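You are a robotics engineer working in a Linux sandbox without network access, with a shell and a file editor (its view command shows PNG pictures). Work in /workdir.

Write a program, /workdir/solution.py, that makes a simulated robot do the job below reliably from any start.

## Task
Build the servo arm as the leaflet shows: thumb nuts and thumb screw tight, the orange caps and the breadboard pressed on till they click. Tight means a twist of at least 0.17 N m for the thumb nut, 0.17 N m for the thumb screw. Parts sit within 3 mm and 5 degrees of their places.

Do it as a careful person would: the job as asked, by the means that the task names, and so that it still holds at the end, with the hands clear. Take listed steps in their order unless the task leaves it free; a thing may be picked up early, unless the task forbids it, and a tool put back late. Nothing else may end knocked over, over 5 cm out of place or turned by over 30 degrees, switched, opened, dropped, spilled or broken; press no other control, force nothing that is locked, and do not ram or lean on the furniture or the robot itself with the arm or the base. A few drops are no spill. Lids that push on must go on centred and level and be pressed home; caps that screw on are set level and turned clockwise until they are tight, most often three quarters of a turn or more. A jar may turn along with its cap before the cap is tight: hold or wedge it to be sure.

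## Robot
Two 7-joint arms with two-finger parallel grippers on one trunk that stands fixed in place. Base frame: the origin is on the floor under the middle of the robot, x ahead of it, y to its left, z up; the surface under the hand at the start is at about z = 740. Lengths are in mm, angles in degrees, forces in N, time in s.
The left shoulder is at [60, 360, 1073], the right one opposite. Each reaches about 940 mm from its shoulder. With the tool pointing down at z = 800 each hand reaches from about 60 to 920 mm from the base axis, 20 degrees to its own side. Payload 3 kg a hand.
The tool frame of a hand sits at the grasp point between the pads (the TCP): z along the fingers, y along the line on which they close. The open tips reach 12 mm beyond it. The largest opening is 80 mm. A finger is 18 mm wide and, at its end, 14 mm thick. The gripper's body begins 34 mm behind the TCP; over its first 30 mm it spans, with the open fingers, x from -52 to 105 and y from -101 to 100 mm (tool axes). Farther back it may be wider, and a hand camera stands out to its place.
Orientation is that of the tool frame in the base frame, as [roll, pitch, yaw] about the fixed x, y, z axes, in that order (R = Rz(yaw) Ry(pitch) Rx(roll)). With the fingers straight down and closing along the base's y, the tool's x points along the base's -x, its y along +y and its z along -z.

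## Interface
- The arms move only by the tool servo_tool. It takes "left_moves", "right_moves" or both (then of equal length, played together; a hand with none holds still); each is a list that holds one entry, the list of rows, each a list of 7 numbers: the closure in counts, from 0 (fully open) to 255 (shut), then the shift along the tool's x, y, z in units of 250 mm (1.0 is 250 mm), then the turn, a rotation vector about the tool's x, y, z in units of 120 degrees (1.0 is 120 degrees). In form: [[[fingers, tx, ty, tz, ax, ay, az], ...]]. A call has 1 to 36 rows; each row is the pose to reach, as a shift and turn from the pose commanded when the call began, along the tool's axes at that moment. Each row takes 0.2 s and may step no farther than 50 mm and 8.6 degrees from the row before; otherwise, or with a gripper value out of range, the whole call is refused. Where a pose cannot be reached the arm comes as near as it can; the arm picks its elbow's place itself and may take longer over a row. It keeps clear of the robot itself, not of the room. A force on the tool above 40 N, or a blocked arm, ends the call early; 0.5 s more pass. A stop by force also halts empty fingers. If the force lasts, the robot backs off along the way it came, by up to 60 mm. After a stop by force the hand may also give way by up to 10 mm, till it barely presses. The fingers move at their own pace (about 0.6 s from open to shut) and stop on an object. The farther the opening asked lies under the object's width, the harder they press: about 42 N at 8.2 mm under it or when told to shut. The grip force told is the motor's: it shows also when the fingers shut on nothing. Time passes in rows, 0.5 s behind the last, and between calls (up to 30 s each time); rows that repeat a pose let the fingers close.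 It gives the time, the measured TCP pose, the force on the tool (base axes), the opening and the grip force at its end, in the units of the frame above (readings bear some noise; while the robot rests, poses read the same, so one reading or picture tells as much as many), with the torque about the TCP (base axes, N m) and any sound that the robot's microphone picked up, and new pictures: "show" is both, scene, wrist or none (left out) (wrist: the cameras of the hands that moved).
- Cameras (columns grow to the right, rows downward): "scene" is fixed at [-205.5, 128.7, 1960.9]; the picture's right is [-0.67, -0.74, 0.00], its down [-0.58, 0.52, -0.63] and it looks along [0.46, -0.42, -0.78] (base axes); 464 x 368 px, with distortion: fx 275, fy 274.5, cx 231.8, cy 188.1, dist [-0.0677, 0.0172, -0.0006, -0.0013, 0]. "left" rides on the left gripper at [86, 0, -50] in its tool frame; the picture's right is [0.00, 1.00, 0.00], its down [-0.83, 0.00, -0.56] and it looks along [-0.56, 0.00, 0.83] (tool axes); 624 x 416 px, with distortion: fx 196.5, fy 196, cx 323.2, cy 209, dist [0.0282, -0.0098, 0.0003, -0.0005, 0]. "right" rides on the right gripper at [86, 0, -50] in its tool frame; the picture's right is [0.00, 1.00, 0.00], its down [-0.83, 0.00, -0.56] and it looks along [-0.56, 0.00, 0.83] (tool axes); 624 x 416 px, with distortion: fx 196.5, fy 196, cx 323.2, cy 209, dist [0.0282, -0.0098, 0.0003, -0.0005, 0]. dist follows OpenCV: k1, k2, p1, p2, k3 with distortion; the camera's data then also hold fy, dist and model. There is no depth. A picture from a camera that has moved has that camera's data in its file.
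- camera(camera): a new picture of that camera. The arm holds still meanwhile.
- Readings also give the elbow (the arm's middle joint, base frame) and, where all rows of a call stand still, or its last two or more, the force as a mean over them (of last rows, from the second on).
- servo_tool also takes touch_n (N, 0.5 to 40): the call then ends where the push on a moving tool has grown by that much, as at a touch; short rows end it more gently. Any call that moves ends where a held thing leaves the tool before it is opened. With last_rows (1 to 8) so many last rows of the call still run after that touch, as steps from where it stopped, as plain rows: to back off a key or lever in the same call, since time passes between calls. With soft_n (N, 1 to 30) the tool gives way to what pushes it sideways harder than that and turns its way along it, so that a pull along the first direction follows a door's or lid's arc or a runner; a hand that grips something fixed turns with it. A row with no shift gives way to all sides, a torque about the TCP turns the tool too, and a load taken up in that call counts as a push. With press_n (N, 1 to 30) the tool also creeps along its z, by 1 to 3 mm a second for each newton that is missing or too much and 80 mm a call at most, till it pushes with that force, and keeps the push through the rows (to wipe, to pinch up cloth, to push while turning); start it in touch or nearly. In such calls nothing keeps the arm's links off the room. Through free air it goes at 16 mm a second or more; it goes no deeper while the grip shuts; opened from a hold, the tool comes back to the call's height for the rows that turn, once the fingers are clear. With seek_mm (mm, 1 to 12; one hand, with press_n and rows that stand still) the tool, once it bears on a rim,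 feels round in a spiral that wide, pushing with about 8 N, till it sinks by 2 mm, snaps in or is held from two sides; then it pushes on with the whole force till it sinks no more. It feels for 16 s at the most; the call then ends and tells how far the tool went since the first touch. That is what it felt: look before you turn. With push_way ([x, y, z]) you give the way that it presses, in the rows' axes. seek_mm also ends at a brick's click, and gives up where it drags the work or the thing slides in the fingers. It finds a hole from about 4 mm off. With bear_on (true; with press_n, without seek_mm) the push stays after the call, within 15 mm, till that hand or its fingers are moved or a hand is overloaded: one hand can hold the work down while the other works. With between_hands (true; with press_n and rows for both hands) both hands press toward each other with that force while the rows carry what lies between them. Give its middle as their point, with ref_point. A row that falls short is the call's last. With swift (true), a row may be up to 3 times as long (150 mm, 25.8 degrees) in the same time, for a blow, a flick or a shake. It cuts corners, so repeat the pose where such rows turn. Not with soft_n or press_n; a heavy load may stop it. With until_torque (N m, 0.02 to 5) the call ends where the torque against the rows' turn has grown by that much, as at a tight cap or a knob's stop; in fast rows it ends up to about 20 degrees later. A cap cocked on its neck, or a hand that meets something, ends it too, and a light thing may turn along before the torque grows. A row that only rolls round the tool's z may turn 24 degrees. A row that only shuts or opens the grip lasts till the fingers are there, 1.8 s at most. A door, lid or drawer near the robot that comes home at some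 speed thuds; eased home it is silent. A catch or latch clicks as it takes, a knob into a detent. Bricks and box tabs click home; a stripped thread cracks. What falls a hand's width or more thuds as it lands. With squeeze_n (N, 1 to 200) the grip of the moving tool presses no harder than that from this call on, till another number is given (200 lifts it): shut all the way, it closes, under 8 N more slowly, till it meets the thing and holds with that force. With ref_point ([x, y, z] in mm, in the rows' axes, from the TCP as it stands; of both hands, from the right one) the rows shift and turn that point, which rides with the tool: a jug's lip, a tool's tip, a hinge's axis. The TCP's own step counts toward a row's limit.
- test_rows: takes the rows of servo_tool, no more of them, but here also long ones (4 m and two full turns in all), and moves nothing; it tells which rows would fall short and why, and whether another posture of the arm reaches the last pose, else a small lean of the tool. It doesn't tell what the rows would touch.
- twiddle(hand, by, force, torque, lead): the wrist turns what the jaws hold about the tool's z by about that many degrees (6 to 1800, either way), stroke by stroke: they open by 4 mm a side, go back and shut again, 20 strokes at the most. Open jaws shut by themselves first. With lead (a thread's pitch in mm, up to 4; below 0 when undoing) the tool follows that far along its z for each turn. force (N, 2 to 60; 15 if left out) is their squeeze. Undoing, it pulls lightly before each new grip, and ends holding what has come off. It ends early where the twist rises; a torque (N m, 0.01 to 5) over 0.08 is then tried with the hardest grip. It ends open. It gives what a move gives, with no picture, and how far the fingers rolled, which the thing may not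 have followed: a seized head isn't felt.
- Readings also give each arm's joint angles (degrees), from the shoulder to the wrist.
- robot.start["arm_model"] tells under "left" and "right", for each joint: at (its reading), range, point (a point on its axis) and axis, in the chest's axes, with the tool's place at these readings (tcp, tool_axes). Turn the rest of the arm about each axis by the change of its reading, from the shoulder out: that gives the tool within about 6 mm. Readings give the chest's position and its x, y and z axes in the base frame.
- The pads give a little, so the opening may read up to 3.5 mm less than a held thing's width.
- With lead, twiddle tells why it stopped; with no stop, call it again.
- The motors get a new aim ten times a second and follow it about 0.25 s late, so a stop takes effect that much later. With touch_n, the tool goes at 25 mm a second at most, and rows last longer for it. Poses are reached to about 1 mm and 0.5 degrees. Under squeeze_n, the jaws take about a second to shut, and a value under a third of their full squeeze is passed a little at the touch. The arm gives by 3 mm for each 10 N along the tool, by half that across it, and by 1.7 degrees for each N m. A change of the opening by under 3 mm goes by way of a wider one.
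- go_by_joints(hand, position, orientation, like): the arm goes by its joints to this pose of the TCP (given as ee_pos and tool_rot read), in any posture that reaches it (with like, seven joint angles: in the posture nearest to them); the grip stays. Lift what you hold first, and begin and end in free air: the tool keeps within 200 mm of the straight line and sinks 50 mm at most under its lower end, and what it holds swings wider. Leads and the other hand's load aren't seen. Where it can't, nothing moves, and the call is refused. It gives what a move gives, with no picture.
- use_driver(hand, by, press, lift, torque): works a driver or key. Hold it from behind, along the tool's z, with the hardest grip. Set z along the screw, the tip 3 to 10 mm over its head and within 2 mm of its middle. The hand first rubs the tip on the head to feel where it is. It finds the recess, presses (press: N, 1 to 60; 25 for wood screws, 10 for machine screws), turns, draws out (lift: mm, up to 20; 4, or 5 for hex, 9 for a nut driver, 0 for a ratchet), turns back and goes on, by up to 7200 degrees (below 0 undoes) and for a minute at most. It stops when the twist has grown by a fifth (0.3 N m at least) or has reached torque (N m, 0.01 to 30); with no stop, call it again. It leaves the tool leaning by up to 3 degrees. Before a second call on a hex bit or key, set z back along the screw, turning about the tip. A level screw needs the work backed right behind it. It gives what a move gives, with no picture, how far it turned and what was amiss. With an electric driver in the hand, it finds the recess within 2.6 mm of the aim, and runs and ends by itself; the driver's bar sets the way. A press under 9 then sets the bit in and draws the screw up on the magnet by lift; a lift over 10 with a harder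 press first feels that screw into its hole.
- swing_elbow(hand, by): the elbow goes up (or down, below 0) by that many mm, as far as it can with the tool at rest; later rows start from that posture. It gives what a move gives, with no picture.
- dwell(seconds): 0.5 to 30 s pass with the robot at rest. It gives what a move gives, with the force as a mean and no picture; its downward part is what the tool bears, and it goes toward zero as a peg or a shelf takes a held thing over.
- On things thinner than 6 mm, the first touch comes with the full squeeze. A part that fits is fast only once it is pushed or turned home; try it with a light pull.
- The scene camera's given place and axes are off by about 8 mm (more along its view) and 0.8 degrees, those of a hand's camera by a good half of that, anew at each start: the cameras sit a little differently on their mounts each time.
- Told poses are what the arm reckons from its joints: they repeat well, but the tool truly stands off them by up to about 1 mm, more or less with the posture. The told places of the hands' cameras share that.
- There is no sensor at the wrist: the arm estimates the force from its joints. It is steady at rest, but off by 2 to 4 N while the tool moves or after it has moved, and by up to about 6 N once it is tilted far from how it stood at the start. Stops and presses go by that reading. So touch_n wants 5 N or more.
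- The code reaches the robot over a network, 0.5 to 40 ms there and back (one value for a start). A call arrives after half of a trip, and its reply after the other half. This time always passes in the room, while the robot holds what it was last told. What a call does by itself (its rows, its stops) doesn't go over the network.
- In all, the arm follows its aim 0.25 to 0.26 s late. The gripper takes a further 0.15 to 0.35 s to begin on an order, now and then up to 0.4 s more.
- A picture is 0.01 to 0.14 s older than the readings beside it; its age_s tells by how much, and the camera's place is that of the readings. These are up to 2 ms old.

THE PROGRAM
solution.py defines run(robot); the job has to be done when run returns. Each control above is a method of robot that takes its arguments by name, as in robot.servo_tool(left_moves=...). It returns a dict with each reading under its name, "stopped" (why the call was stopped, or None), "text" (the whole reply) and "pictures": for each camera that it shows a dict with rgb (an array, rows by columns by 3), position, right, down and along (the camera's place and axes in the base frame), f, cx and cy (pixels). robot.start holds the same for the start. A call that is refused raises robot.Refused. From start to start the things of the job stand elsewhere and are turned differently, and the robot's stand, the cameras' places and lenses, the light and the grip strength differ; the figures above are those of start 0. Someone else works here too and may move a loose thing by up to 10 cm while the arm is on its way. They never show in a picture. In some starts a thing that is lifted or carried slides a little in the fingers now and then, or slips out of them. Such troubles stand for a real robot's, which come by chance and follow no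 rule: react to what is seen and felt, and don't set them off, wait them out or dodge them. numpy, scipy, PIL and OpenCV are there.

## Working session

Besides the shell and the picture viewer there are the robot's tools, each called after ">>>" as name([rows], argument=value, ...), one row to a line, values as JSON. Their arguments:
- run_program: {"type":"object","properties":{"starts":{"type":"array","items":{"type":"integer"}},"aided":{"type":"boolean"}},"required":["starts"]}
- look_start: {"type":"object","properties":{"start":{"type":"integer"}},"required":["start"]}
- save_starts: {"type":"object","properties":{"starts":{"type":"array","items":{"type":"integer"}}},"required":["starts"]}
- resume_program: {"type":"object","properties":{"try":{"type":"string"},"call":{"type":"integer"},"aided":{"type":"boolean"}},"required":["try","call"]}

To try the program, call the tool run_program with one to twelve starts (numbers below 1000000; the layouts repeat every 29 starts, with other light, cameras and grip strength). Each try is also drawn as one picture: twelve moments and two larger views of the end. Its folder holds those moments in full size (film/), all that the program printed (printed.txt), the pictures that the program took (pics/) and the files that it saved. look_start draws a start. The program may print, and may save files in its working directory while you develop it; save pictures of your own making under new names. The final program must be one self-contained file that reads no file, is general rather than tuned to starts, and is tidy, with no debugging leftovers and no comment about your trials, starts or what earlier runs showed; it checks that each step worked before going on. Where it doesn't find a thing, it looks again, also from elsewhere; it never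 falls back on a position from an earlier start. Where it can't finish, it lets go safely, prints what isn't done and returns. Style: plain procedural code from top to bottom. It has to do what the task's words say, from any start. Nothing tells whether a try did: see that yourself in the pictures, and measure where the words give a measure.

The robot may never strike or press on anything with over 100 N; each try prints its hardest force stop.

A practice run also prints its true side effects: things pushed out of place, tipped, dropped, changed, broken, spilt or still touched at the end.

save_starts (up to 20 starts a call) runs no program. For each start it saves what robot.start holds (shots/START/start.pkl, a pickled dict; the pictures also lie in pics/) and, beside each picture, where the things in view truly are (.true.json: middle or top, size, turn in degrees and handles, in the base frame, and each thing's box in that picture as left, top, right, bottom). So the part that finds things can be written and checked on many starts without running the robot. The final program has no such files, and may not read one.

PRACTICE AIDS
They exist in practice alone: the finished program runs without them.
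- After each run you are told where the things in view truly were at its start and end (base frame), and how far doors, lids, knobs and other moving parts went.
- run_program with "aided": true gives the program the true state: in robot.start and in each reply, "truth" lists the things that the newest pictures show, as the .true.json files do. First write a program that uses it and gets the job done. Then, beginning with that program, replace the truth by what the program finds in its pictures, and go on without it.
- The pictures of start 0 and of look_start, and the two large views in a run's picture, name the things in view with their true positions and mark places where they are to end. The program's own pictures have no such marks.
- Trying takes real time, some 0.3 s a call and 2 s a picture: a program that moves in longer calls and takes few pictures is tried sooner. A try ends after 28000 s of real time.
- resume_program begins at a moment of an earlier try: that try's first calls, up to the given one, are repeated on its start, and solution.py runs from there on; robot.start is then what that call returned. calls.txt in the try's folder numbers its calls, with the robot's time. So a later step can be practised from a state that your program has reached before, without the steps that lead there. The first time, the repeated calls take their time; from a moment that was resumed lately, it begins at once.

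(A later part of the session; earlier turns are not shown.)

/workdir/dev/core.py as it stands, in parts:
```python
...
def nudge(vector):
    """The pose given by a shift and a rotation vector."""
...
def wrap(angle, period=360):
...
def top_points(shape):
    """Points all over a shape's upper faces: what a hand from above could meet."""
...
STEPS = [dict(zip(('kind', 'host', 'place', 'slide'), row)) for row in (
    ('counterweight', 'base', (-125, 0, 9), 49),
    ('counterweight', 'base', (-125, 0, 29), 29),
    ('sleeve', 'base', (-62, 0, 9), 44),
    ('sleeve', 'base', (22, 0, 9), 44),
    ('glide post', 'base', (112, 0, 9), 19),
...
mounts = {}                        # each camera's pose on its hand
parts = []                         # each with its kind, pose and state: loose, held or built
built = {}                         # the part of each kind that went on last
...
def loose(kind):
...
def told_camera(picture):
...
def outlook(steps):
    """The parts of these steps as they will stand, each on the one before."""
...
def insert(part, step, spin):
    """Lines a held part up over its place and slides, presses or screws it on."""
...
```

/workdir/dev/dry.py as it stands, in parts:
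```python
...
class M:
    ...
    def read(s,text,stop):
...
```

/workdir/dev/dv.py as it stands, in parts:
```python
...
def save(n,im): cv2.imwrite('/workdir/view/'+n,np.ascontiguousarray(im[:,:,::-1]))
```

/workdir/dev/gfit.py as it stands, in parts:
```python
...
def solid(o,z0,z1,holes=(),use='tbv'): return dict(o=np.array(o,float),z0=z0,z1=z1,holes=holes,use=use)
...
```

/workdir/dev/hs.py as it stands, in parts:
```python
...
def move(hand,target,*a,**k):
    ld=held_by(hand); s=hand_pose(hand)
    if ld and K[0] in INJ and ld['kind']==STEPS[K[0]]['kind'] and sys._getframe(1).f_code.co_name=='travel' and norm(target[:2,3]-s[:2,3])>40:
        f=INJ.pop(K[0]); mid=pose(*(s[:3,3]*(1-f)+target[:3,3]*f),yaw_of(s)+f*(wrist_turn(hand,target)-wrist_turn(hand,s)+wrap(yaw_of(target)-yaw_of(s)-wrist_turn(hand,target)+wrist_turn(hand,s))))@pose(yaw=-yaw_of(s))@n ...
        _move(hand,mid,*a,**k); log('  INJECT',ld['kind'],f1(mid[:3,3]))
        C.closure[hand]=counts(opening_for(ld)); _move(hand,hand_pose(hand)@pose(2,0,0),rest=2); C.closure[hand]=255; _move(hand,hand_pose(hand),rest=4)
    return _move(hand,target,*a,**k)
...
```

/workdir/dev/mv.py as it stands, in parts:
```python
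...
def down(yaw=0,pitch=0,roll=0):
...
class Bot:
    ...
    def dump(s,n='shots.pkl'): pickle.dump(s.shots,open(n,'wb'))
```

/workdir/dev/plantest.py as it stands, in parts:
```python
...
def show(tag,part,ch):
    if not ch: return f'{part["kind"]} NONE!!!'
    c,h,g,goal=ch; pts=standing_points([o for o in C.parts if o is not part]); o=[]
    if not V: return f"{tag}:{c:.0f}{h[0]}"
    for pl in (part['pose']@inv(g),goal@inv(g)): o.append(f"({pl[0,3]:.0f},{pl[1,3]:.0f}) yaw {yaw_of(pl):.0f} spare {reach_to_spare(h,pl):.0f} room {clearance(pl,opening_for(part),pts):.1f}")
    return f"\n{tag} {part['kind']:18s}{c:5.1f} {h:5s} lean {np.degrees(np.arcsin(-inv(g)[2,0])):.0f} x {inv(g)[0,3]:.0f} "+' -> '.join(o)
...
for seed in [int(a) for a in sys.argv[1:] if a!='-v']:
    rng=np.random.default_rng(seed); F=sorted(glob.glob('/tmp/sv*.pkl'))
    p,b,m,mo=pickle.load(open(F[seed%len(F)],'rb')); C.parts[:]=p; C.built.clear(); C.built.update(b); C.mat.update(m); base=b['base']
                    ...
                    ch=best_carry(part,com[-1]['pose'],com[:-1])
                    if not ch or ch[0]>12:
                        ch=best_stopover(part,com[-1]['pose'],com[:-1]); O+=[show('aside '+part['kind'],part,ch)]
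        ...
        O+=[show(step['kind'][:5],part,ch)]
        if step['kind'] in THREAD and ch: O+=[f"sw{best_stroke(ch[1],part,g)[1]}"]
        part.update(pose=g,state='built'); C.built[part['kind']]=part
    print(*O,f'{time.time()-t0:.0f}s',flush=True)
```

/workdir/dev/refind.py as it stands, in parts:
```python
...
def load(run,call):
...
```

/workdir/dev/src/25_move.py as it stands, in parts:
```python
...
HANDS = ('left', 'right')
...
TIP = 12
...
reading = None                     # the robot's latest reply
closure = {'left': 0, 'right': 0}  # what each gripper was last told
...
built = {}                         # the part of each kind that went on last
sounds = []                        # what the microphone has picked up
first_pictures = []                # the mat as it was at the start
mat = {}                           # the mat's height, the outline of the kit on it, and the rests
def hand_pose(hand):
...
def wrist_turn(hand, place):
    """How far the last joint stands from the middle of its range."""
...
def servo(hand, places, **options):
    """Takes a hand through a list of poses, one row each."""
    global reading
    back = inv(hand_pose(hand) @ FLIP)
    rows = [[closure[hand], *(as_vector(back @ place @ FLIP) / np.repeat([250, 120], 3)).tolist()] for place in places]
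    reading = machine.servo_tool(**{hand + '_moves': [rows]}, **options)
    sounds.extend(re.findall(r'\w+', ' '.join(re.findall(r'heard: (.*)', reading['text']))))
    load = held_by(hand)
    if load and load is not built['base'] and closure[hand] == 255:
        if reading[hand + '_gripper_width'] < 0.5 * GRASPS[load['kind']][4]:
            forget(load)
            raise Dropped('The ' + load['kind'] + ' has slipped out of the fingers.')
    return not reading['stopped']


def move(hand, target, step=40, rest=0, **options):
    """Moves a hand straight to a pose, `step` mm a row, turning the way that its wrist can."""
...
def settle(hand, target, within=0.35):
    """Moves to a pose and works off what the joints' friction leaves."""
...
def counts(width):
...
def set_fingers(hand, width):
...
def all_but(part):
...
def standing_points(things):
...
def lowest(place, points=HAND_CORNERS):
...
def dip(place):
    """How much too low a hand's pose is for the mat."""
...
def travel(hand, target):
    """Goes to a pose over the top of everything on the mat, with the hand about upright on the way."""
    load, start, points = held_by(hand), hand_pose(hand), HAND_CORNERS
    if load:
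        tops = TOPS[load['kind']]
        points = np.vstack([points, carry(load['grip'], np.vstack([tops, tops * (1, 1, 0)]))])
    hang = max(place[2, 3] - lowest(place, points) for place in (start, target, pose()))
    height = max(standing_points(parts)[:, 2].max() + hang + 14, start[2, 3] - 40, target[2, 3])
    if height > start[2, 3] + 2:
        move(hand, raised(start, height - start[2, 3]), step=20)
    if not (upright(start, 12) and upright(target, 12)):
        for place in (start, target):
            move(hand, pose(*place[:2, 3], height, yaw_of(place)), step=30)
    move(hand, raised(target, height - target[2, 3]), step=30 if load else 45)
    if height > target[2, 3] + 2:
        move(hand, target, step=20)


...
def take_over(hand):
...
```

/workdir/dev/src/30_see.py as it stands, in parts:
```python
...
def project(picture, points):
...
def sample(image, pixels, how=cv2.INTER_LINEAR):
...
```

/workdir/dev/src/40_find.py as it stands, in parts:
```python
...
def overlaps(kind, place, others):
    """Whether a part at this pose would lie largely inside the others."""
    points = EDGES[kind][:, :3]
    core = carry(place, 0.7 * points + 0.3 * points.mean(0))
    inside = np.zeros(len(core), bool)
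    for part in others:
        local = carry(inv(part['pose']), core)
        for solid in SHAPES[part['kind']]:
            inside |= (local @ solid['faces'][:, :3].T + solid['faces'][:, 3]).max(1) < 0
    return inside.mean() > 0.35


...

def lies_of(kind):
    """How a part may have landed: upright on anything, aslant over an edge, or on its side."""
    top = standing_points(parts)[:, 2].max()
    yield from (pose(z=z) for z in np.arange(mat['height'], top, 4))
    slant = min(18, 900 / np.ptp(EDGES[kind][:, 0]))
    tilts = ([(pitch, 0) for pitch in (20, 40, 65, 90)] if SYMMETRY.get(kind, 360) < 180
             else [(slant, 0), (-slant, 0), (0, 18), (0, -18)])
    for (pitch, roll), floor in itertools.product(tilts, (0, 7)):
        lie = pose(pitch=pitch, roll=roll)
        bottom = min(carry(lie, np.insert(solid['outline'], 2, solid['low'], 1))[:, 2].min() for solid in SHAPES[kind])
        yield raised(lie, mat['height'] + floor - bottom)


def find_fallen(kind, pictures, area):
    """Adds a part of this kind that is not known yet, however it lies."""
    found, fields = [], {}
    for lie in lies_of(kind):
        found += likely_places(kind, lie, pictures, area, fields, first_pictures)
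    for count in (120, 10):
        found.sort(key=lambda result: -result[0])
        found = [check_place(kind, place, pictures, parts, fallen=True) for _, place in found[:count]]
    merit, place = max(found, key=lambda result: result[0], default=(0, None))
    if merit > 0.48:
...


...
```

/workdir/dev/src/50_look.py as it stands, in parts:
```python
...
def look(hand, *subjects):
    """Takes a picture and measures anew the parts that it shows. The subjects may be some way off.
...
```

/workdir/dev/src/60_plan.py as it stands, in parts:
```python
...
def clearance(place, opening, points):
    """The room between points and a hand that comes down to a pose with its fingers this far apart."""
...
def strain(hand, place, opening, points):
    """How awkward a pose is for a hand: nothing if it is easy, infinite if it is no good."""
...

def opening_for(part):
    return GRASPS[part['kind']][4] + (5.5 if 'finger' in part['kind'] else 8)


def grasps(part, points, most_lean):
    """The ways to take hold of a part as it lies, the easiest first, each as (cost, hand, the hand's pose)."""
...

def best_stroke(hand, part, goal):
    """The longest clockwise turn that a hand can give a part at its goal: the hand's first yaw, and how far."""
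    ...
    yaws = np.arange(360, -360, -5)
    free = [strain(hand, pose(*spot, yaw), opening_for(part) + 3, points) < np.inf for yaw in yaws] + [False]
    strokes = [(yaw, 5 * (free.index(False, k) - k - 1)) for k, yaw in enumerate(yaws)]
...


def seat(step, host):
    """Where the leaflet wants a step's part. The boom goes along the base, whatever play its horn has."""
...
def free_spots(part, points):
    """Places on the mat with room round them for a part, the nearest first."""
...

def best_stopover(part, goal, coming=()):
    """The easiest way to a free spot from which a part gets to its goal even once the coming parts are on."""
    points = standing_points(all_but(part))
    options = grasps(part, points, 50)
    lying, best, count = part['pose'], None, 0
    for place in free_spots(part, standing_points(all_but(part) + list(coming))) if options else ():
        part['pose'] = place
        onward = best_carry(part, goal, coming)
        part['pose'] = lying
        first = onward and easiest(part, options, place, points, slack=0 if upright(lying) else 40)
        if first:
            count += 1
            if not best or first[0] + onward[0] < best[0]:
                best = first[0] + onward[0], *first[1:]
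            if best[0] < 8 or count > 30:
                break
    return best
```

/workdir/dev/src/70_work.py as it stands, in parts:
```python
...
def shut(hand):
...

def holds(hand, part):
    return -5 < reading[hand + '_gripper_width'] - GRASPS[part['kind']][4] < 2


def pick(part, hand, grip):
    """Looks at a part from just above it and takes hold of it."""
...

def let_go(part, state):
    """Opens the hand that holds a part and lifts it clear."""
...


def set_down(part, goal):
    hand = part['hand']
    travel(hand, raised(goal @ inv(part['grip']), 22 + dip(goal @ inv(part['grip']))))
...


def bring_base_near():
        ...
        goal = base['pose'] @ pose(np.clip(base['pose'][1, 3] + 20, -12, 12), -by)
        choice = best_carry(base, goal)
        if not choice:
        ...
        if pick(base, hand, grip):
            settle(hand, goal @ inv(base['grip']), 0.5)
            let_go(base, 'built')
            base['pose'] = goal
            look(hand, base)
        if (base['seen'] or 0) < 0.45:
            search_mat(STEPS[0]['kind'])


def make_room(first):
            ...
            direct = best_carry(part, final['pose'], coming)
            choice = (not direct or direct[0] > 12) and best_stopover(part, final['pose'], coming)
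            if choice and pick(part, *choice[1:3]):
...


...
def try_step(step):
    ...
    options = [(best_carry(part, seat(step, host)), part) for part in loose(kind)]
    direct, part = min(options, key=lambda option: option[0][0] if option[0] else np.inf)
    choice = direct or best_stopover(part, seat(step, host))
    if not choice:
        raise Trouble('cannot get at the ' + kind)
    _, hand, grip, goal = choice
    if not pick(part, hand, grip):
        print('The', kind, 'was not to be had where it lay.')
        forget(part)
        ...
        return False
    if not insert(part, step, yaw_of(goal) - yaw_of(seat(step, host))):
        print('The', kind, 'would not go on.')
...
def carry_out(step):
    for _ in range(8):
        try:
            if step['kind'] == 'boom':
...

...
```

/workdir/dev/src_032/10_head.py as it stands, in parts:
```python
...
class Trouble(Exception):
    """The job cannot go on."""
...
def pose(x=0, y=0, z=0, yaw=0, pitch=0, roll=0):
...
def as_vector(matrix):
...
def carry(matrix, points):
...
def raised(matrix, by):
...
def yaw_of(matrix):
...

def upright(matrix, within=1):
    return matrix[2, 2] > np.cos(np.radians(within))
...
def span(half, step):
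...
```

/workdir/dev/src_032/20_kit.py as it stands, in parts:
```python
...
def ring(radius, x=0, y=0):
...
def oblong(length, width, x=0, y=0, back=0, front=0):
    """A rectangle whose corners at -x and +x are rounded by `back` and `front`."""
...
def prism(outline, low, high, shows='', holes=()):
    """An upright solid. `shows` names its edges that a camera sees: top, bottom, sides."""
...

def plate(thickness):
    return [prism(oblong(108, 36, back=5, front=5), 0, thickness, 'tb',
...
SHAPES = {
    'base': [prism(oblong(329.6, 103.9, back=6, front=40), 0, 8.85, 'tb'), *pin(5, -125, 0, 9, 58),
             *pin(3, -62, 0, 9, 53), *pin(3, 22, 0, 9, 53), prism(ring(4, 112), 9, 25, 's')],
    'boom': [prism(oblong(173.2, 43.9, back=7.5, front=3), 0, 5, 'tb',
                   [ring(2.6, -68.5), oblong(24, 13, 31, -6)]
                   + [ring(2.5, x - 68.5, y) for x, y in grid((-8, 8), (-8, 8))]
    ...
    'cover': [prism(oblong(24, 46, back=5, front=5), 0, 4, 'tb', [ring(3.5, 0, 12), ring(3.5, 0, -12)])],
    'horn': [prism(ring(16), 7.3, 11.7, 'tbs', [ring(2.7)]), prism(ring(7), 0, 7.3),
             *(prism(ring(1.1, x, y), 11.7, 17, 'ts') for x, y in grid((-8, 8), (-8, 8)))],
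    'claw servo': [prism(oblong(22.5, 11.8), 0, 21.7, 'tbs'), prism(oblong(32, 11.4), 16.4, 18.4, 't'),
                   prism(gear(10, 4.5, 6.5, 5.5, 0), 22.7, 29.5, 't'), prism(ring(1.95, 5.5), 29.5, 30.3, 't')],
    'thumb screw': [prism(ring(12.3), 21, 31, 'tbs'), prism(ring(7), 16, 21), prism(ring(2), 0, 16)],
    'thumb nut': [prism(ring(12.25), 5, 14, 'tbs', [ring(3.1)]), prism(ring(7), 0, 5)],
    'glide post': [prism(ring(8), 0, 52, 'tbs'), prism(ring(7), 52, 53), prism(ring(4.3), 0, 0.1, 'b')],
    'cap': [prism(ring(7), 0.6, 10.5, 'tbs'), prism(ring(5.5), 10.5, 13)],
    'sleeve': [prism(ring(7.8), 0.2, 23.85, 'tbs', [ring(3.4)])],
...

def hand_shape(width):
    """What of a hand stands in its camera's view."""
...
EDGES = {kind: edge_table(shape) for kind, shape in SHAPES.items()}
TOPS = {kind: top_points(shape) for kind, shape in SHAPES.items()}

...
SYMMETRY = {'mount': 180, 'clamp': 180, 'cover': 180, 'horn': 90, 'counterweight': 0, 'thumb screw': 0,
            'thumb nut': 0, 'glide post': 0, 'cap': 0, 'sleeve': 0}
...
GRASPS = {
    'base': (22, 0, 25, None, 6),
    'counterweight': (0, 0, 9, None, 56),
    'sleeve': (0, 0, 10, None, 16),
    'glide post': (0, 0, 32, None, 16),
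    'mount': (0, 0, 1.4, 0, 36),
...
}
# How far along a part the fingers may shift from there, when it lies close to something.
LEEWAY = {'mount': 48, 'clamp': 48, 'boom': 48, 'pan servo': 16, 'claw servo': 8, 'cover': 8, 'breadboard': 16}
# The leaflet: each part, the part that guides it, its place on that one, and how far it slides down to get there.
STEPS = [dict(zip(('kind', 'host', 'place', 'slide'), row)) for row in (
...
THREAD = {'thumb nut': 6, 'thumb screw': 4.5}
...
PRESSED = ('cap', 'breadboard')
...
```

View /workdir/runs/032_start103/film.png

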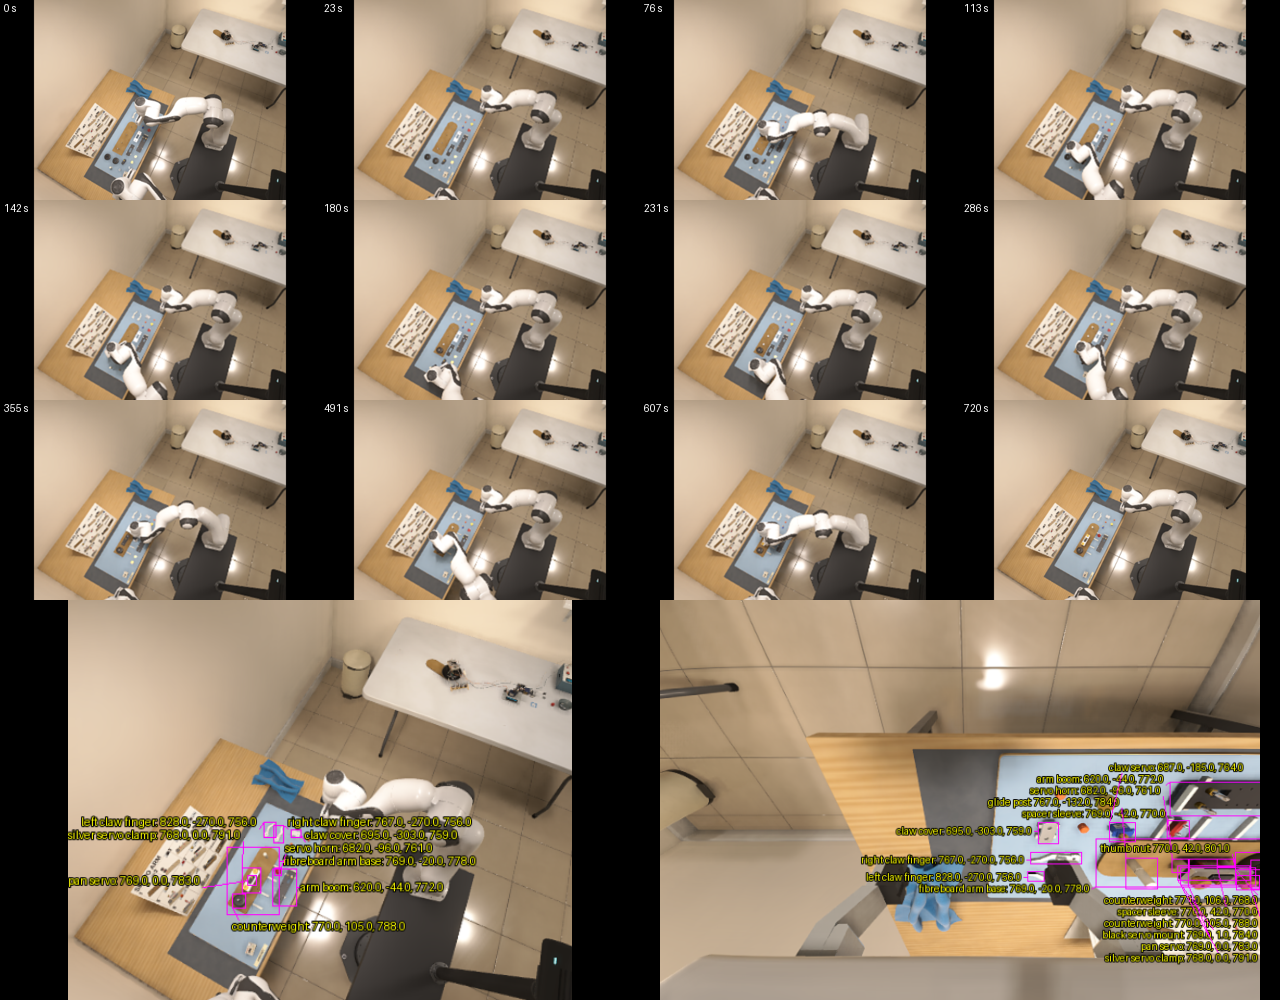

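```bash
cd /workdir; cat > dev/crops.py <<'E'
"""crops.py RUN x y z [RUN x y z ...] : the best crops of a place among a run's last 12 pictures"""
import sys,glob,json; sys.path.insert(0,'/workdir/dev')
from dv import *
A=sys.argv[1:]; rows=[]; R=float(__import__('os').environ.get('R',45))
for i in range(0,len(A),4):
    run=A[i]; p=np.array(list(map(float,A[i+1:i+4]))); out=[]
    for f in sorted(glob.glob(f'/workdir/runs/{run}/pics/*t.json'))[-12:]:
        j=json.load(open(f)); im=cv2.imread(f[:-4]+'png')[...,::-1]; C.mounts['x']=np.eye(4)
        pic=dict(lens=[j['f'],j['fy'],j['cx'],j['cy'],*j['dist']],hand='x',place=told_camera(j)); eye=pic['place'][:3,3]
        px=project(pic,p[None])[0]
        if not(15<px.real<609 and 15<px.imag<401): continue
        z=(p-eye)/norm(p-eye); r=np.cross(z,[0,0,1]); r/=norm(r); d=np.cross(z,r); u,v=np.meshgrid(*[np.linspace(-R,R,300)]*2)
        out.append((norm(p-eye),sample(im,project(pic,p+u[...,None]*r+v[...,None]*d),cv2.INTER_CUBIC)))
    out.sort(key=lambda o:o[0]); rows.append(np.hstack([o[1] for o in out[:4]]))
save('m.png',np.vstack(rows))
E
python3 dev/crops.py 032_start103 682 -96 761 032_start109 693 -34 758 032_start106 728 109 780
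```

```text
(no output)
```

View /workdir/view/m.png

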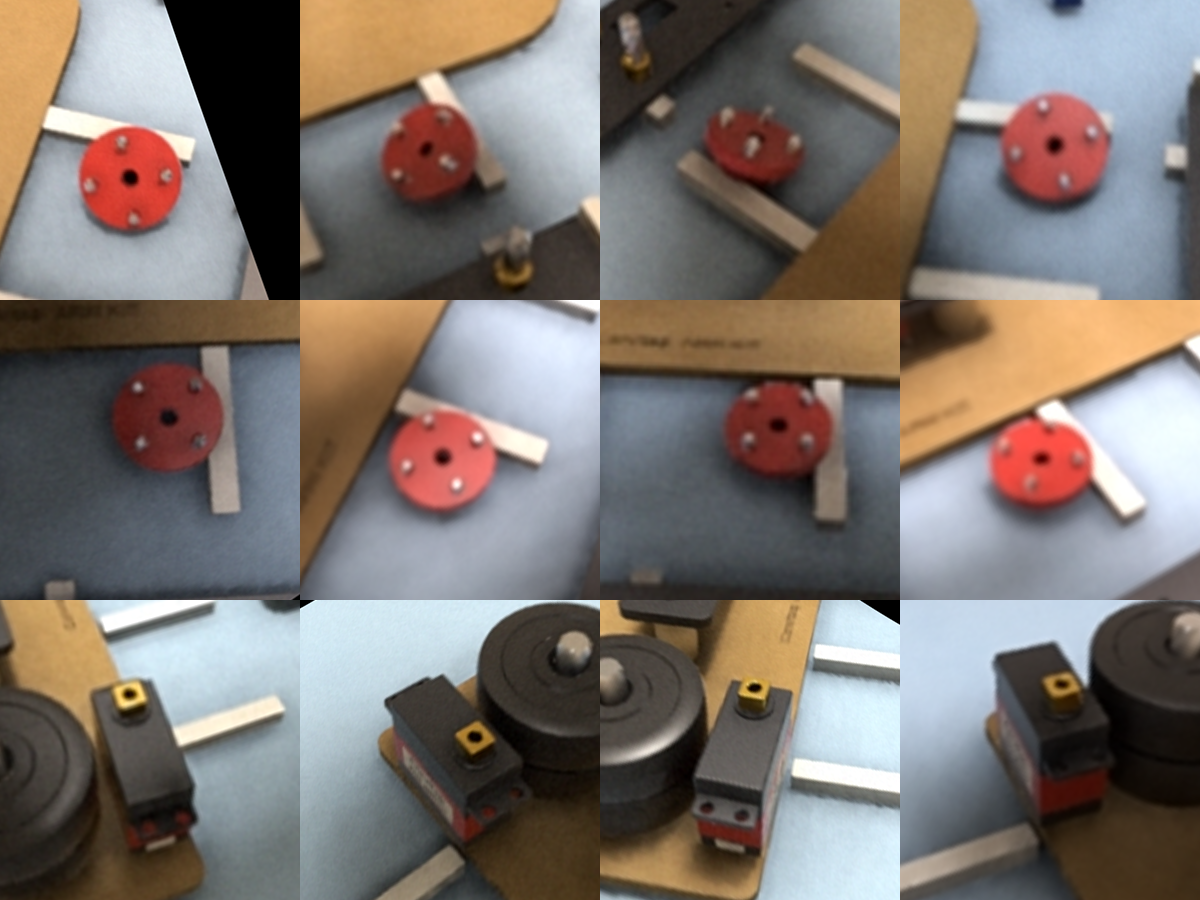

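```bash
cd /workdir; grep -ohE "thumb (nut|screw) \[7[67][0-9.]+, -?[0-9.]+, 8[01][0-9.]+\] y-?[0-9]+" runs/029*/log.txt runs/031*/log.txt | sed 's/\.0//g' | sort | uniq | tr '\n' ';' | cut -c1-1200; echo; cat dev/nuts.py | head -30; cat runs/032_start101/calls.txt | sed -n '255,262p'
```

```text
thumb nut [769, 42, 801] y-3;thumb nut [770, 41, 801] y-5;thumb nut [770, 41, 801] y1;thumb nut [770, 42, 801] y-6;thumb nut [770, 42, 801] y1;thumb nut [771, 35, 801] y2;thumb nut [772, 42, 801] y1;thumb nut [772, 42, 801] y8;thumb nut [772, 43, 801] y1;thumb screw [769, -11, 815] y-55;thumb screw [770, -10, 815] y-25;thumb screw [771, -17, 819] y56;

"""nuts.py RUN.. : per tightening, the strokes: rate/torque asked -> how far short it stopped, width"""
import sys,glob,re
for f in sorted(sum((glob.glob(f'/workdir/runs/{a}*/log.txt') for a in sys.argv[1:]),[])):
    o=[]
    for l in open(f):
        if 'thread_ca' in l and o: print('   ',' '.join(o)); o=[]
        m=re.search(r"twist_ris (\w) n(\d+) .*\] ([\d.]+) F.*Tz(\S+) w([\d.]+)/([\d.]+).*until_torque': ([\d.]+)",l)
        if m:
            if not o: o.append(f"{f.split('/')[-2][4:]} {m[1]} {m[6]}N")
            short=float(m[3]); o.append(f"{m[5][1:]}"+(f"<{short:.0f}>" if short>1.5 else '')+('' if m[7]=='0.2' else 's'))
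    print('   ',' '.join(o))
255 383.8 s servo_tool
256 384.9 s servo_tool
257 386.0 s servo_tool
258 387.2 s servo_tool
259 388.3 s servo_tool
260 389.4 s servo_tool
261 390.6 s servo_tool
262 391.7 s servo_tool
```

```bash
cd /workdir; python3 - <<'E'
import re
def sub(f,a,b,n=1):
    s=open(f).read(); assert s.count(a)>=1,(f,a); open(f,'w').write(s.replace(a,b) if n==0 else s.replace(a,b,n))
def between(f,a,b,new):
    s=open(f).read(); i=s.index(a); j=s.index(b,i) if b else len(s); open(f,'w').write(s[:i]+new+s[j:])
H='dev/src/10_head.py'; K='dev/src/20_kit.py'; M='dev/src/25_move.py'; S='dev/src/30_see.py'; F='dev/src/40_find.py'; L='dev/src/50_look.py'; P='dev/src/60_plan.py'; W='dev/src/70_work.py'; R='dev/src/80_run.py'
sub(H,'def upright(','''def pitch_of(matrix):
    """How far a frame is turned about its own y from standing as upright as it can."""
    return np.degrees(np.arctan2(-matrix[2, 0], matrix[2, 2]))


def upright(''')
sub(K,'def plate(','''def underside(z, *outlines):
    """Outlines that show only from below."""
    return [prism(outline, z, z + 0.1, 'b') for outline in outlines]


def plate(''')
sub(K,"prism(ring(4.3), 0, 0.1, 'b')]","*underside(0, ring(4.3))]")
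sub(K,"prism(ring(7), 0, 7.3),\n","prism(ring(7), 0, 7.3),\n             *underside(0, ring(6.5), oblong(8.4, 8.4)),\n")
sub(K,"prism(ring(2), 0, 16)],","prism(ring(2), 0, 16),\n                    *underside(16, ring(6.5)), *underside(0, ring(1.6))],")
sub(K,"prism(ring(7), 0, 5)],","prism(ring(7), 0, 5),\n                  *underside(0, ring(6.5), ring(3.1))],")
sub(K,"prism(ring(5.5), 10.5, 13)],","prism(ring(5.5), 10.5, 13), *underside(0.6, ring(3.1))],")
between(K,"# How far along a part the fingers","# The leaflet: each",'''# More grasps, to get a part out of a tight corner or back on its feet.
SPARE_GRASPS = {
    'counterweight': [(0, 0, 15, None, 56)],
    'sleeve': [(0, 0, z, None, 16) for z in (1, 18)],
    'glide post': [(0, 0, z, None, 16) for z in (5, 20, 45)],
    'mount': [(x, 0, 1.4, 0, 36) for x in (-48, -36, -24, 24, 36, 48)],
    'pan servo': [(x, 0, 31, 0, 19.7) for x in span(16, 16)] + [(0, 0, z, 90, 39.5) for z in (12, 30)]
    + [(10, 0, 39, turn, 8) for turn in (0, 90)],
    'clamp': [(x, 0, 4.5, 0, 36) for x in span(48, 12)],
    'thumb nut': [(0, 0, 10, None, 24.5)],
    'horn': [(0, 0, 8.7, None, 32)],
    'boom': [(x, 0, 1, 0, 44) for x in span(60, 12)],
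    'thumb screw': [(0, 0, 27, None, 24.6)],
    'claw servo': [(0, 0, z, 90, 22.5) for z in (6, 19)] + [(5.5, 0, 24, None, 12.5)],
    'right claw finger': [(-34.4, 1.15, 2, None, 25.5)],
    'left claw finger': [(-34.4, -1.15, 2, None, 25.5)],
    'cover': [(x, 0, 1, 0, 46) for x in (-8, 8)] + [(0, y, 1, 90, 24) for y in span(16, 8)],
    'cap': [(0, 0, 2, None, 14)],
    'breadboard': [(x, 0, 12, 0, 35) for x in span(16, 16)] + [(0, y, 12, 90, 47) for y in span(10, 10)],
}
''')
sub(M,"sounds = [] ","misses = []                        # the hand poses at which a grasp has failed\nsounds = [] ")
sub(M,"0.5 * GRASPS[load['kind']][4]","0.5 * load['width']")
sub(F,'''    """Whether a part at this pose would lie largely inside the others."""''','''    """Whether a part at this pose would reach into the mat or lie largely inside the others."""''')
sub(F,"    return inside.mean() > 0.35","    return inside.mean() > 0.35 or lowest(place, CORNERS[kind]) < mat['height'] - 2.5")
sub(K,"def hand_shape(","""def corner_points(shape):
    return np.vstack([np.insert(solid['outline'], 2, solid[end], 1) for solid in shape for end in ('low', 'high')])


def hand_shape(""")
sub(K,"TOPS = {","CORNERS = {kind: corner_points(shape) for kind, shape in SHAPES.items()}\nTOPS = {")
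sub(M,'''        tops = TOPS[load['kind']]
        points = np.vstack([points, carry(load['grip'], np.vstack([tops, tops * (1, 1, 0)]))])
''','''        points = np.vstack([points, carry(load['grip'], CORNERS[load['kind']])])
''')
between(F,"def lies_of","def find_fallen",'''def lies_of(kind):
    """How a part may have landed: upright on anything, aslant over an edge, on its side or on its head."""
    top = standing_points(parts)[:, 2].max()
    yield from (pose(z=z) for z in np.arange(mat['height'], top, 4))
    if SYMMETRY.get(kind, 360) < 180:
        tilts = [(pitch, 0) for pitch in (20, 40, 65, 90, 180)]
    else:
        slant = min(18, 900 / np.ptp(CORNERS[kind][:, 0]))
        tilts = [(slant, 0), (-slant, 0), (0, 18), (0, -18)] + [(0, 90), (0, -90)] * ('servo' in kind)
    for (pitch, roll), floor in itertools.product(tilts, (0, 7)):
        lie = pose(pitch=pitch, roll=roll)
        yield raised(lie, mat['height'] + floor - lowest(lie, CORNERS[kind]))


''')
between(P,"def opening_for","def best_stroke",'''def grasps(part, points, rough=False):
    """The ways to take hold of a part as it lies, the easiest first. Rough ones only do for setting it down."""
    kind, place = part['kind'], part['pose']
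    usual = GRASPS[kind]
    holds = [(usual[0] + shift, *usual[1:]) for shift in span(16 * (kind in ('mount', 'clamp')), 8)]
    holds += SPARE_GRASPS[kind] if rough else []
    leans = span(50 if rough else 0 if kind in (*THREAD, *PRESSED) else 10, 5)
    first = -yaw_of(place) if upright(place) else np.degrees(np.arctan2(place[2, 1], place[2, 0]))
    options = []
    for (x, y, tip, turn, width), lean in itertools.product(holds, leans):
        opening = width + (5.5 if 'finger' in kind else 8)
        for angle in first + np.arange(0, 360, 15) if turn is None else (turn, turn + 180):
            touch = place @ pose(x, y, tip + 3.5, angle)
            taking = touch @ pose(pitch=lean - pitch_of(touch)) @ pose(z=TIP - 3.5 + 0.15 * min(abs(lean), 10))
            taking = raised(taking, min(dip(taking), 4))
            if abs(touch[2, 1]) > 0.42 or (rough and clearance(taking, opening, carry(place, TOPS[kind])) < 0.5):
                continue
            cost = abs(lean) / 3 + abs(x - usual[0]) / 8 + 2 * (tip != usual[2]) + 20 * abs(touch[2, 1])
            cost += 10 * sum(norm(as_vector(inv(miss) @ taking)) < 12 for miss in misses)
            options += [dict(cost=cost + strain(hand, taking, opening, points), hand=hand, grip=inv(taking) @ place,
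                             width=width, opening=opening) for hand in HANDS]
    return sorted((option for option in options if option['cost'] < np.inf), key=lambda option: option['cost'])


def easiest(part, options, goal, points):
    """The grasp that best takes a part to a goal, or as nearly upright as a hand can lean. None if there is none."""
    period = SYMMETRY.get(part['kind'], 360)
    spins = np.arange(0, 360, period) if period else np.arange(0, 360, 15) + yaw_of(part['pose']) - yaw_of(goal)
    ends, known, best, least = [goal @ pose(yaw=spin) for spin in spins], {}, None, np.inf
    for option, end in itertools.product(options, ends):
        if option['cost'] >= least:
            break
        hand, grip = option['hand'], option['grip']
        giving = end @ inv(grip)
        tilt = pitch_of(giving) - np.clip(pitch_of(giving), -50, 50)
        giving = raised(giving @ pose(pitch=-tilt), min(abs(tilt) / 2, 20))
        turn = wrist_turn(hand, giving) - wrist_turn(hand, part['pose'] @ inv(grip))
        cost = option['cost'] + abs(turn) / 150 + dip(giving) / 3 + abs(tilt)
        if cost < least:
            key = hand, option['opening'], (np.round(giving, 2) + 0).tobytes()
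            if key not in known:
                known[key] = strain(hand, raised(giving, dip(giving)), option['opening'], points)
            if cost + known[key] < least:
                least = cost + known[key]
                best = dict(option, cost=least, goal=giving @ grip)
    return best


def best_carry(part, goal, coming=()):
    """The easiest way for one hand to take an upright part straight to a goal, once the coming parts are on."""
    points = standing_points(all_but(part) + list(coming))
    return easiest(part, grasps(part, points), goal, points) if upright(part['pose'], 4) else None


''')
sub(P,"opening_for(part) + 3","part['opening'] + 3")
between(P,"def best_stopover",None,'''def best_stopover(part, goal, coming=()):
    """The easiest way to a free spot from which a part gets to its goal even once the coming parts are on."""
    points = standing_points(all_but(part))
    options = grasps(part, points, rough=True)
    lying, ways = part['pose'], []
    for place in free_spots(part, standing_points(all_but(part) + list(coming))) if options else ():
        part['pose'] = place
        onward = best_carry(part, goal, coming)
        part['pose'] = lying
        way = onward and easiest(part, options, place, points)
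        if way:
            ways.append(dict(way, cost=way['cost'] + onward['cost']))
            if ways[-1]['cost'] < 8 or len(ways) > 30:
                break
    return min(ways, key=lambda way: way['cost'], default=None)
''')
between(W,"def holds","def let_go",'''def pick(part, way):
    """Looks at a part from just above it and takes hold of it."""
    hand, grip = way['hand'], way['grip']
    take_over(hand)
    closure[hand] = 0
    travel(hand, raised(part['pose'] @ inv(grip), 50))
    look(hand, part)
    if (part['seen'] or 0) < 0.45:
        return False
    target = part['pose'] @ inv(grip)
    closure[hand] = counts(way['opening'])
    move(hand, target @ pose(z=28), step=8, rest=2)
    if move(hand, target @ pose(z=3), step=5, touch_n=10):
        settle(hand, target, 0.4)
        shut(hand)
        if -5 < reading[hand + '_gripper_width'] - way['width'] < 2:
            part.update(state='held', hand=hand, grip=inv(hand_pose(hand)) @ part['pose'], origin=part['pose'],
                        width=way['width'], opening=way['opening'])
            part['grip'][1, 3] = grip[1, 3]
            return True
    misses.append(target)
    set_fingers(hand, way['opening'])
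    move(hand, hand_pose(hand) @ pose(z=50), step=15)
    return False


''')
sub(W,"opening_for(part)","part['opening']",0)
between(W,"        choice = best_carry(base, goal)","            settle(hand, goal",'''        way = best_carry(base, goal)
        if not way:
            return
        if pick(base, way):
''')
sub(W,"settle(hand, goal @ inv(base['grip']), 0.5)","settle(way['hand'], goal @ inv(base['grip']), 0.5)")
sub(W,"            look(hand, base)\n","            look(way['hand'], base)\n")
between(W,"            choice = (not direct","\n\n# ----",'''            way = (not direct or direct['cost'] > 12) and best_stopover(part, final['pose'], coming)
            if way and pick(part, way):
                set_down(part, way['goal'])
''')
sub(W,"option[0][0] if option[0]","option[0]['cost'] if option[0]")
sub(W,'''    choice = direct or best_stopover(part, seat(step, host))
    if not choice:
        raise Trouble('cannot get at the ' + kind)
    _, hand, grip, goal = choice
    if not pick(part, hand, grip):
''','''    way = direct or best_stopover(part, seat(step, host))
    if not way:
        raise Trouble('cannot get at the ' + kind)
    if not pick(part, way):
''')
sub(W,"        set_down(part, goal)\n        return","        set_down(part, way['goal'])\n        return")
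sub(W,"yaw_of(goal) - yaw_of(seat(step, host))","yaw_of(way['goal']) - yaw_of(seat(step, host))")
sub(W,"    for _ in range(8):\n        try:","    for _ in range(12):\n        try:")
# dev tools
D='dev/plantest.py'
sub(D,"c,h,g,goal=ch;","c,h,g,goal=ch['cost'],ch['hand'],ch['grip'],ch['goal'];"); sub(D,"opening_for(part)","ch['opening']"); sub(D,"ch[0]>12","ch['cost']>12"); sub(D,"ch[3]","ch['goal']",0); sub(D,"o[0][0]","o[0]['cost']")
sub(D,"best_stroke(ch[1],part,g)","best_stroke(ch['hand'],dict(part,opening=ch['opening']) if not part.update(opening=ch['opening']) and 0 else part,g)")
sub('dev/hs.py',"opening_for(ld)","ld['opening']")
E
bash dev/mk.sh; awk 'length>120{print FILENAME":"FNR": "length}' dev/src/*.py; python3 dev/dry.py | tail -2 &  python3 dev/plantest.py 0 3 | cut -c1-330; wait
```

```text
The servo arm is built.
495 calls
0 [793. -25.] room 24.1:2r count:1l count:4l sleev:0l sleev:4l relay:4l glide:4r mount:8l pan s:5l clamp:3r thumb:0l sw240 thumb:0r sw115 horn:2r aside claw servo:6r boom:0r thumb:1r sw240 claw :2r right:0r left :6r cover:4r cap:0r cap:0r bread:0l 12s
3 [789. -26.] room 24.2:2r count:1l count:2l sleev:0l sleev:3l relay:4l glide:4r mount:7l pan s:4l clamp:3r thumb:0l sw240 thumb:0r sw120 horn:1r aside claw servo:6r boom:0r thumb:0r sw240 claw :2r right:0r left :6r cover:4r cap:0r cap:0r bread:0l 12s
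```

```bash
cd /workdir; cat > dev/droptest.py <<'E'
import sys,time; sys.path.insert(0,'/workdir/dev')
from dv import *
import glob,copy
seed=int(sys.argv[1]); N=int(sys.argv[2]); only=sys.argv[3:]; F=sorted(glob.glob('/tmp/sv*.pkl'))
p,b,m,mo=pickle.load(open(F[seed%len(F)],'rb')); C.parts[:]=p; C.built.clear(); C.built.update(b); C.mat.update(m); base=b['base']
base['pose']=pose(769.5,-21,m['height'],-91)
def hmap(things):
    H=np.full((600,1000),m['height'],np.float32); px=lambda q:np.c_[q[:,1]+500,q[:,0]-450].round().astype(np.int32)
    for q in px(m['rests'][m['rests'][:,2]<m['height']+10]): cv2.circle(H,tuple(q.tolist()),1,m['height']+8,-1)
    H=cv2.morphologyEx(H,cv2.MORPH_CLOSE,np.ones((9,9)))
    S=sorted(((t['pose'][2,3]+s['high'],px(carry(t['pose'],np.insert(s['outline'],2,0,1)))) for t in things for s in SHAPES[t['kind']]),key=lambda a:a[0])
    for z,q in S: cv2.fillPoly(H,[q],float(z))
    return H
def rest(kind,H,x,y,yaw):
    U=np.vstack([top_points([dict(s,high=s['low'])]) for s in SHAPES[kind]]+[CORNERS[kind]]); c=np.average([np.r_[s['outline'].mean(0),(s['low']+s['high'])/2] for s in SHAPES[kind]],0,[cv2.contourArea(s['outline'].astype(np.float32))*(s['high']-s['low']) for s in SHAPES[kind]])
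    def at(v):
        P=nudge(np.r_[v[0],v[1],0,v[2],v[3],0])@pose(yaw=yaw)@pose(*-c); q=carry(P,U); z=(H[(q[:,0]-450).round().astype(int),(q[:,1]+500).round().astype(int)]-q[:,2]).max(); return z,raised(P,z)
    v=np.array([x,y,0,0.]); z=at(v)[0]; r=np.random.default_rng(0)
    for i in range(900):
        d=r.normal(0,1,4)*[0,0,1.5,1.5]; d[:2]=np.radians([d[3],-d[2]])*c[2]*r.uniform(0,2); z2=at(v+d)[0]
        if z2<z-1e-3 and norm((v+d)[2:])<100: v=v+d; z=z2
    P=at(v)[1]
    return pose(*P[:3,3],yaw_of(P)) if upright(P,4) else P
tot=bad=0; BAD=[]
for k,step in enumerate(STEPS):
    if step['kind']=='boom':
        q=loose('claw servo')[0]; com=outlook(STEPS[k:14]); q['pose']=best_stopover(q,com[-1]['pose'],com[:-1])['goal']
    g=seat(step,C.built[step['host']]); rng=np.random.default_rng(seed*100+k)
    ch,part=min(((best_carry(q,g),q) for q in loose(step['kind'])),key=lambda o:o[0]['cost'] if o[0] else np.inf)
    o=part['pose']; H=hmap(all_but(part)); out=[]; t0=time.time(); dy=wrap(yaw_of(ch['goal'])-yaw_of(o)) if ch else 0
    for n in range(N if not only or any(a in step['kind'] for a in only) else 0):
        s=rng.uniform(.1,1); xy=o[:2,3]*(1-s)+g[:2,3]*s+rng.normal(0,5,2); yaw=yaw_of(o)+s*dy+rng.normal(0,8)
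        part['pose']=P=rest(part['kind'],H,*xy,yaw); d=best_carry(part,g); c=d or best_stopover(part,g); tot+=1; t=np.degrees(np.arccos(min(1,P[2,2])))
        if not c:
            bad+=1; out.append(f"X{len(grasps(part,standing_points(all_but(part)),True))}({P[0,3]:.0f},{P[1,3]:.0f},{P[2,3]-m['height']:.0f},t{t:.0f})"); BAD.append(copy.deepcopy((C.parts,C.built,C.mat,[id(q) for q in C.parts].index(id(part)),g)))
        else: out.append('.' if d else f"s{c['cost']:.0f}"+(f"t{t:.0f}" if t>4 else ''))
    if out: print(step['kind'],*out,f'{time.time()-t0:.0f}s',flush=True)
    part.update(pose=g,state='built'); C.built[part['kind']]=part
print(bad,'of',tot); pickle.dump(BAD,open(f'/tmp/bad{seed}.pkl','wb'))
E
(timeout 570 python3 dev/droptest.py 0 8 > /tmp/d0.txt 2>&1 & timeout 570 python3 dev/droptest.py 1 8 > /tmp/d1.txt 2>&1; wait); cat /tmp/d0.txt /tmp/d1.txt
```

```text
counterweight . s9t42 . X66(766,116,36,t90) s28t64 . . s13t43 6s
counterweight s5t14 s7t10 s1t15 s5t10 . s5t43 s7t49 . 5s
sleeve . . s28t90 . s36t90 . X0(679,140,8,t90) . 18s
sleeve s61t90 s56t90 s46t90 . . . . . 17s
glide post . . . . . . . . 1s
mount X0(749,9,22,t39) . . s7t19 . . X0(751,8,22,t45) s10t24 2s
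pan servo X26(731,62,20,t100) X24(738,54,21,t100) . . s6t22 . . s9t7 2s
clamp X0(742,-28,27,t79) s14 X0(750,-12,28,t90) . X0(768,-10,56,t37) . . X0(743,-34,26,t70) 2s
thumb nut . s9t62 s1t9 . s2 s2t6 . . 7s
thumb nut . . . . s8 s2 s10t68 . 8s
horn s8t27 s8t5 s10t44 s6t42 s1t5 s6 s7 s9t46 12s
boom X50(659,-38,8,t0) X86(652,-42,8,t0) X0(750,-63,33,t90) X10(722,-63,9,t0) X12(723,-63,9,t0) X356(759,-70,62,t13) X8(679,-54,8,t0) X0(749,-64,32,t90) 5s
thumb screw . . . s9t64 . . . . 3s
claw servo s16 s6 . s6 s10 . s6 s6 4s
right claw finger X0(750,-196,29,t100) s57t100 s33t61 X0(771,-204,15,t100) . s6t6 s9t49 . 2s
left claw finger s28t11 X0(799,-208,7,t31) X0(812,-224,4,t16) s22t8 . . X0(795,-186,11,t39) . 2s
cover s30t66 X0(741,-189,22,t72) s12t16 s7t22 s10 s26t49 s16t45 . 6s
cap X0(744,-151,16,t90) s8 . . s18 s18 s35t90 s30 11s
cap . s12t42 s11 s16 s35t100 . X0(768,-148,78,t71) s17 11s
breadboard . . . . . . s26t100 . 2s
26 of 160
counterweight s16t55 s41t90 . s6t33 s47t90 s36t90 s8t45 s3t12 9s
counterweight s6t48 . s12t53 s2t14 s6t12 s5t15 s7t48 s13t49 16s
sleeve . . . . . . . . 1s
sleeve . . . . . X0(708,169,-0,t0) . . 3s
glide post . s26t88 . s46t90 s21t100 . . . 42s
mount s11t25 . X0(745,26,21,t44) . s6t5 X0(747,18,18,t29) . . 2s
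pan servo . . s8 X0(710,118,10,t90) . s12 X16(736,48,21,t100) s11 2s
clamp X0(734,-26,23,t54) X0(736,-40,22,t46) . . s11 . X0(747,-22,27,t90) . 2s
thumb nut X0(750,59,14,t44) . s4 s6t44 . . s7 s2 4s
thumb nut s8t5 s8t7 s21t56 s4 s4 . s5t44 s7 9s
horn s31t100 s6 . . . s6t24 s12t40 . 9s
boom X91(652,-45,8,t0) X0(749,-63,56,t28) X54(664,-45,8,t0) . X4(681,-62,8,t0) X0(747,-76,31,t90) X358(761,-70,63,t14) X19(661,-47,8,t0) 5s
thumb screw . . . . . s11t64 . X0(698,-124,2,t64) 5s
claw servo . X0(705,-136,6,t89) s6 s6 s36t91 . s6 s10 3s
right claw finger X0(757,-201,13,t91) X0(759,-209,12,t59) s50t99 s8t7 s46t100 X0(764,-212,8,t34) . . 2s
left claw finger X0(785,-203,13,t93) . . s28t12 X0(795,-205,9,t43) . s40t66 . 2s
cover s18t16 s28t48 s19 s7t8 . s8t23 s7t24 s21 5s
cap . s18 s5 . X0(725,-178,7,t90) s5t17 . . 5s
cap s19 s8 . X0(737,-186,4,t41) s13 X0(792,-126,16,t90) s18 . 9s
breadboard s0t20 s10t38 . . . . s3t17 s8t22 2s
26 of 160
```

```bash
cd /workdir; cat > /tmp/t.py <<'E'
import sys,glob,json; sys.path.insert(0,'/workdir/dev')
from dv import *
def crops(run,p,R,sel):
    out=[]; p=np.array(p,float)
    for f in sorted(glob.glob(f'/workdir/runs/{run}/pics/*t.json'))[sel]:
        j=json.load(open(f)); C.mounts['x']=np.eye(4)
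        pic=dict(lens=[j['f'],j['fy'],j['cx'],j['cy'],*j['dist']],hand='x',place=told_camera(j)); eye=pic['place'][:3,3]
        px=project(pic,p[None])[0]
        if not(15<px.real<609 and 15<px.imag<401): continue
        z=(p-eye)/norm(p-eye); r=np.cross(z,[0,0,1]); r/=norm(r); d=np.cross(z,r); u,v=np.meshgrid(*[np.linspace(-R,R,240)]*2)
        out.append((norm(p-eye),sample(cv2.imread(f[:-4]+'png')[...,::-1].copy(),project(pic,p+u[...,None]*r+v[...,None]*d),cv2.INTER_CUBIC)))
    out.sort(key=lambda o:o[0]); o=[o[1] for o in out[:5]]; return np.hstack(o+[o[0]*0]*(5-len(o)))
save('m.png',np.vstack([crops('032_start102',(620,-245,765),20,slice(-40,None)),crops('030_start17',(843,268,757),40,slice(-36,None)),crops('030_start25',(784,238,757),40,slice(-36,None)),crops('031_start28',(680,-79,757),25,slice(-12,None))]))
E
python3 /tmp/t.py
```

```text
(no output)
```

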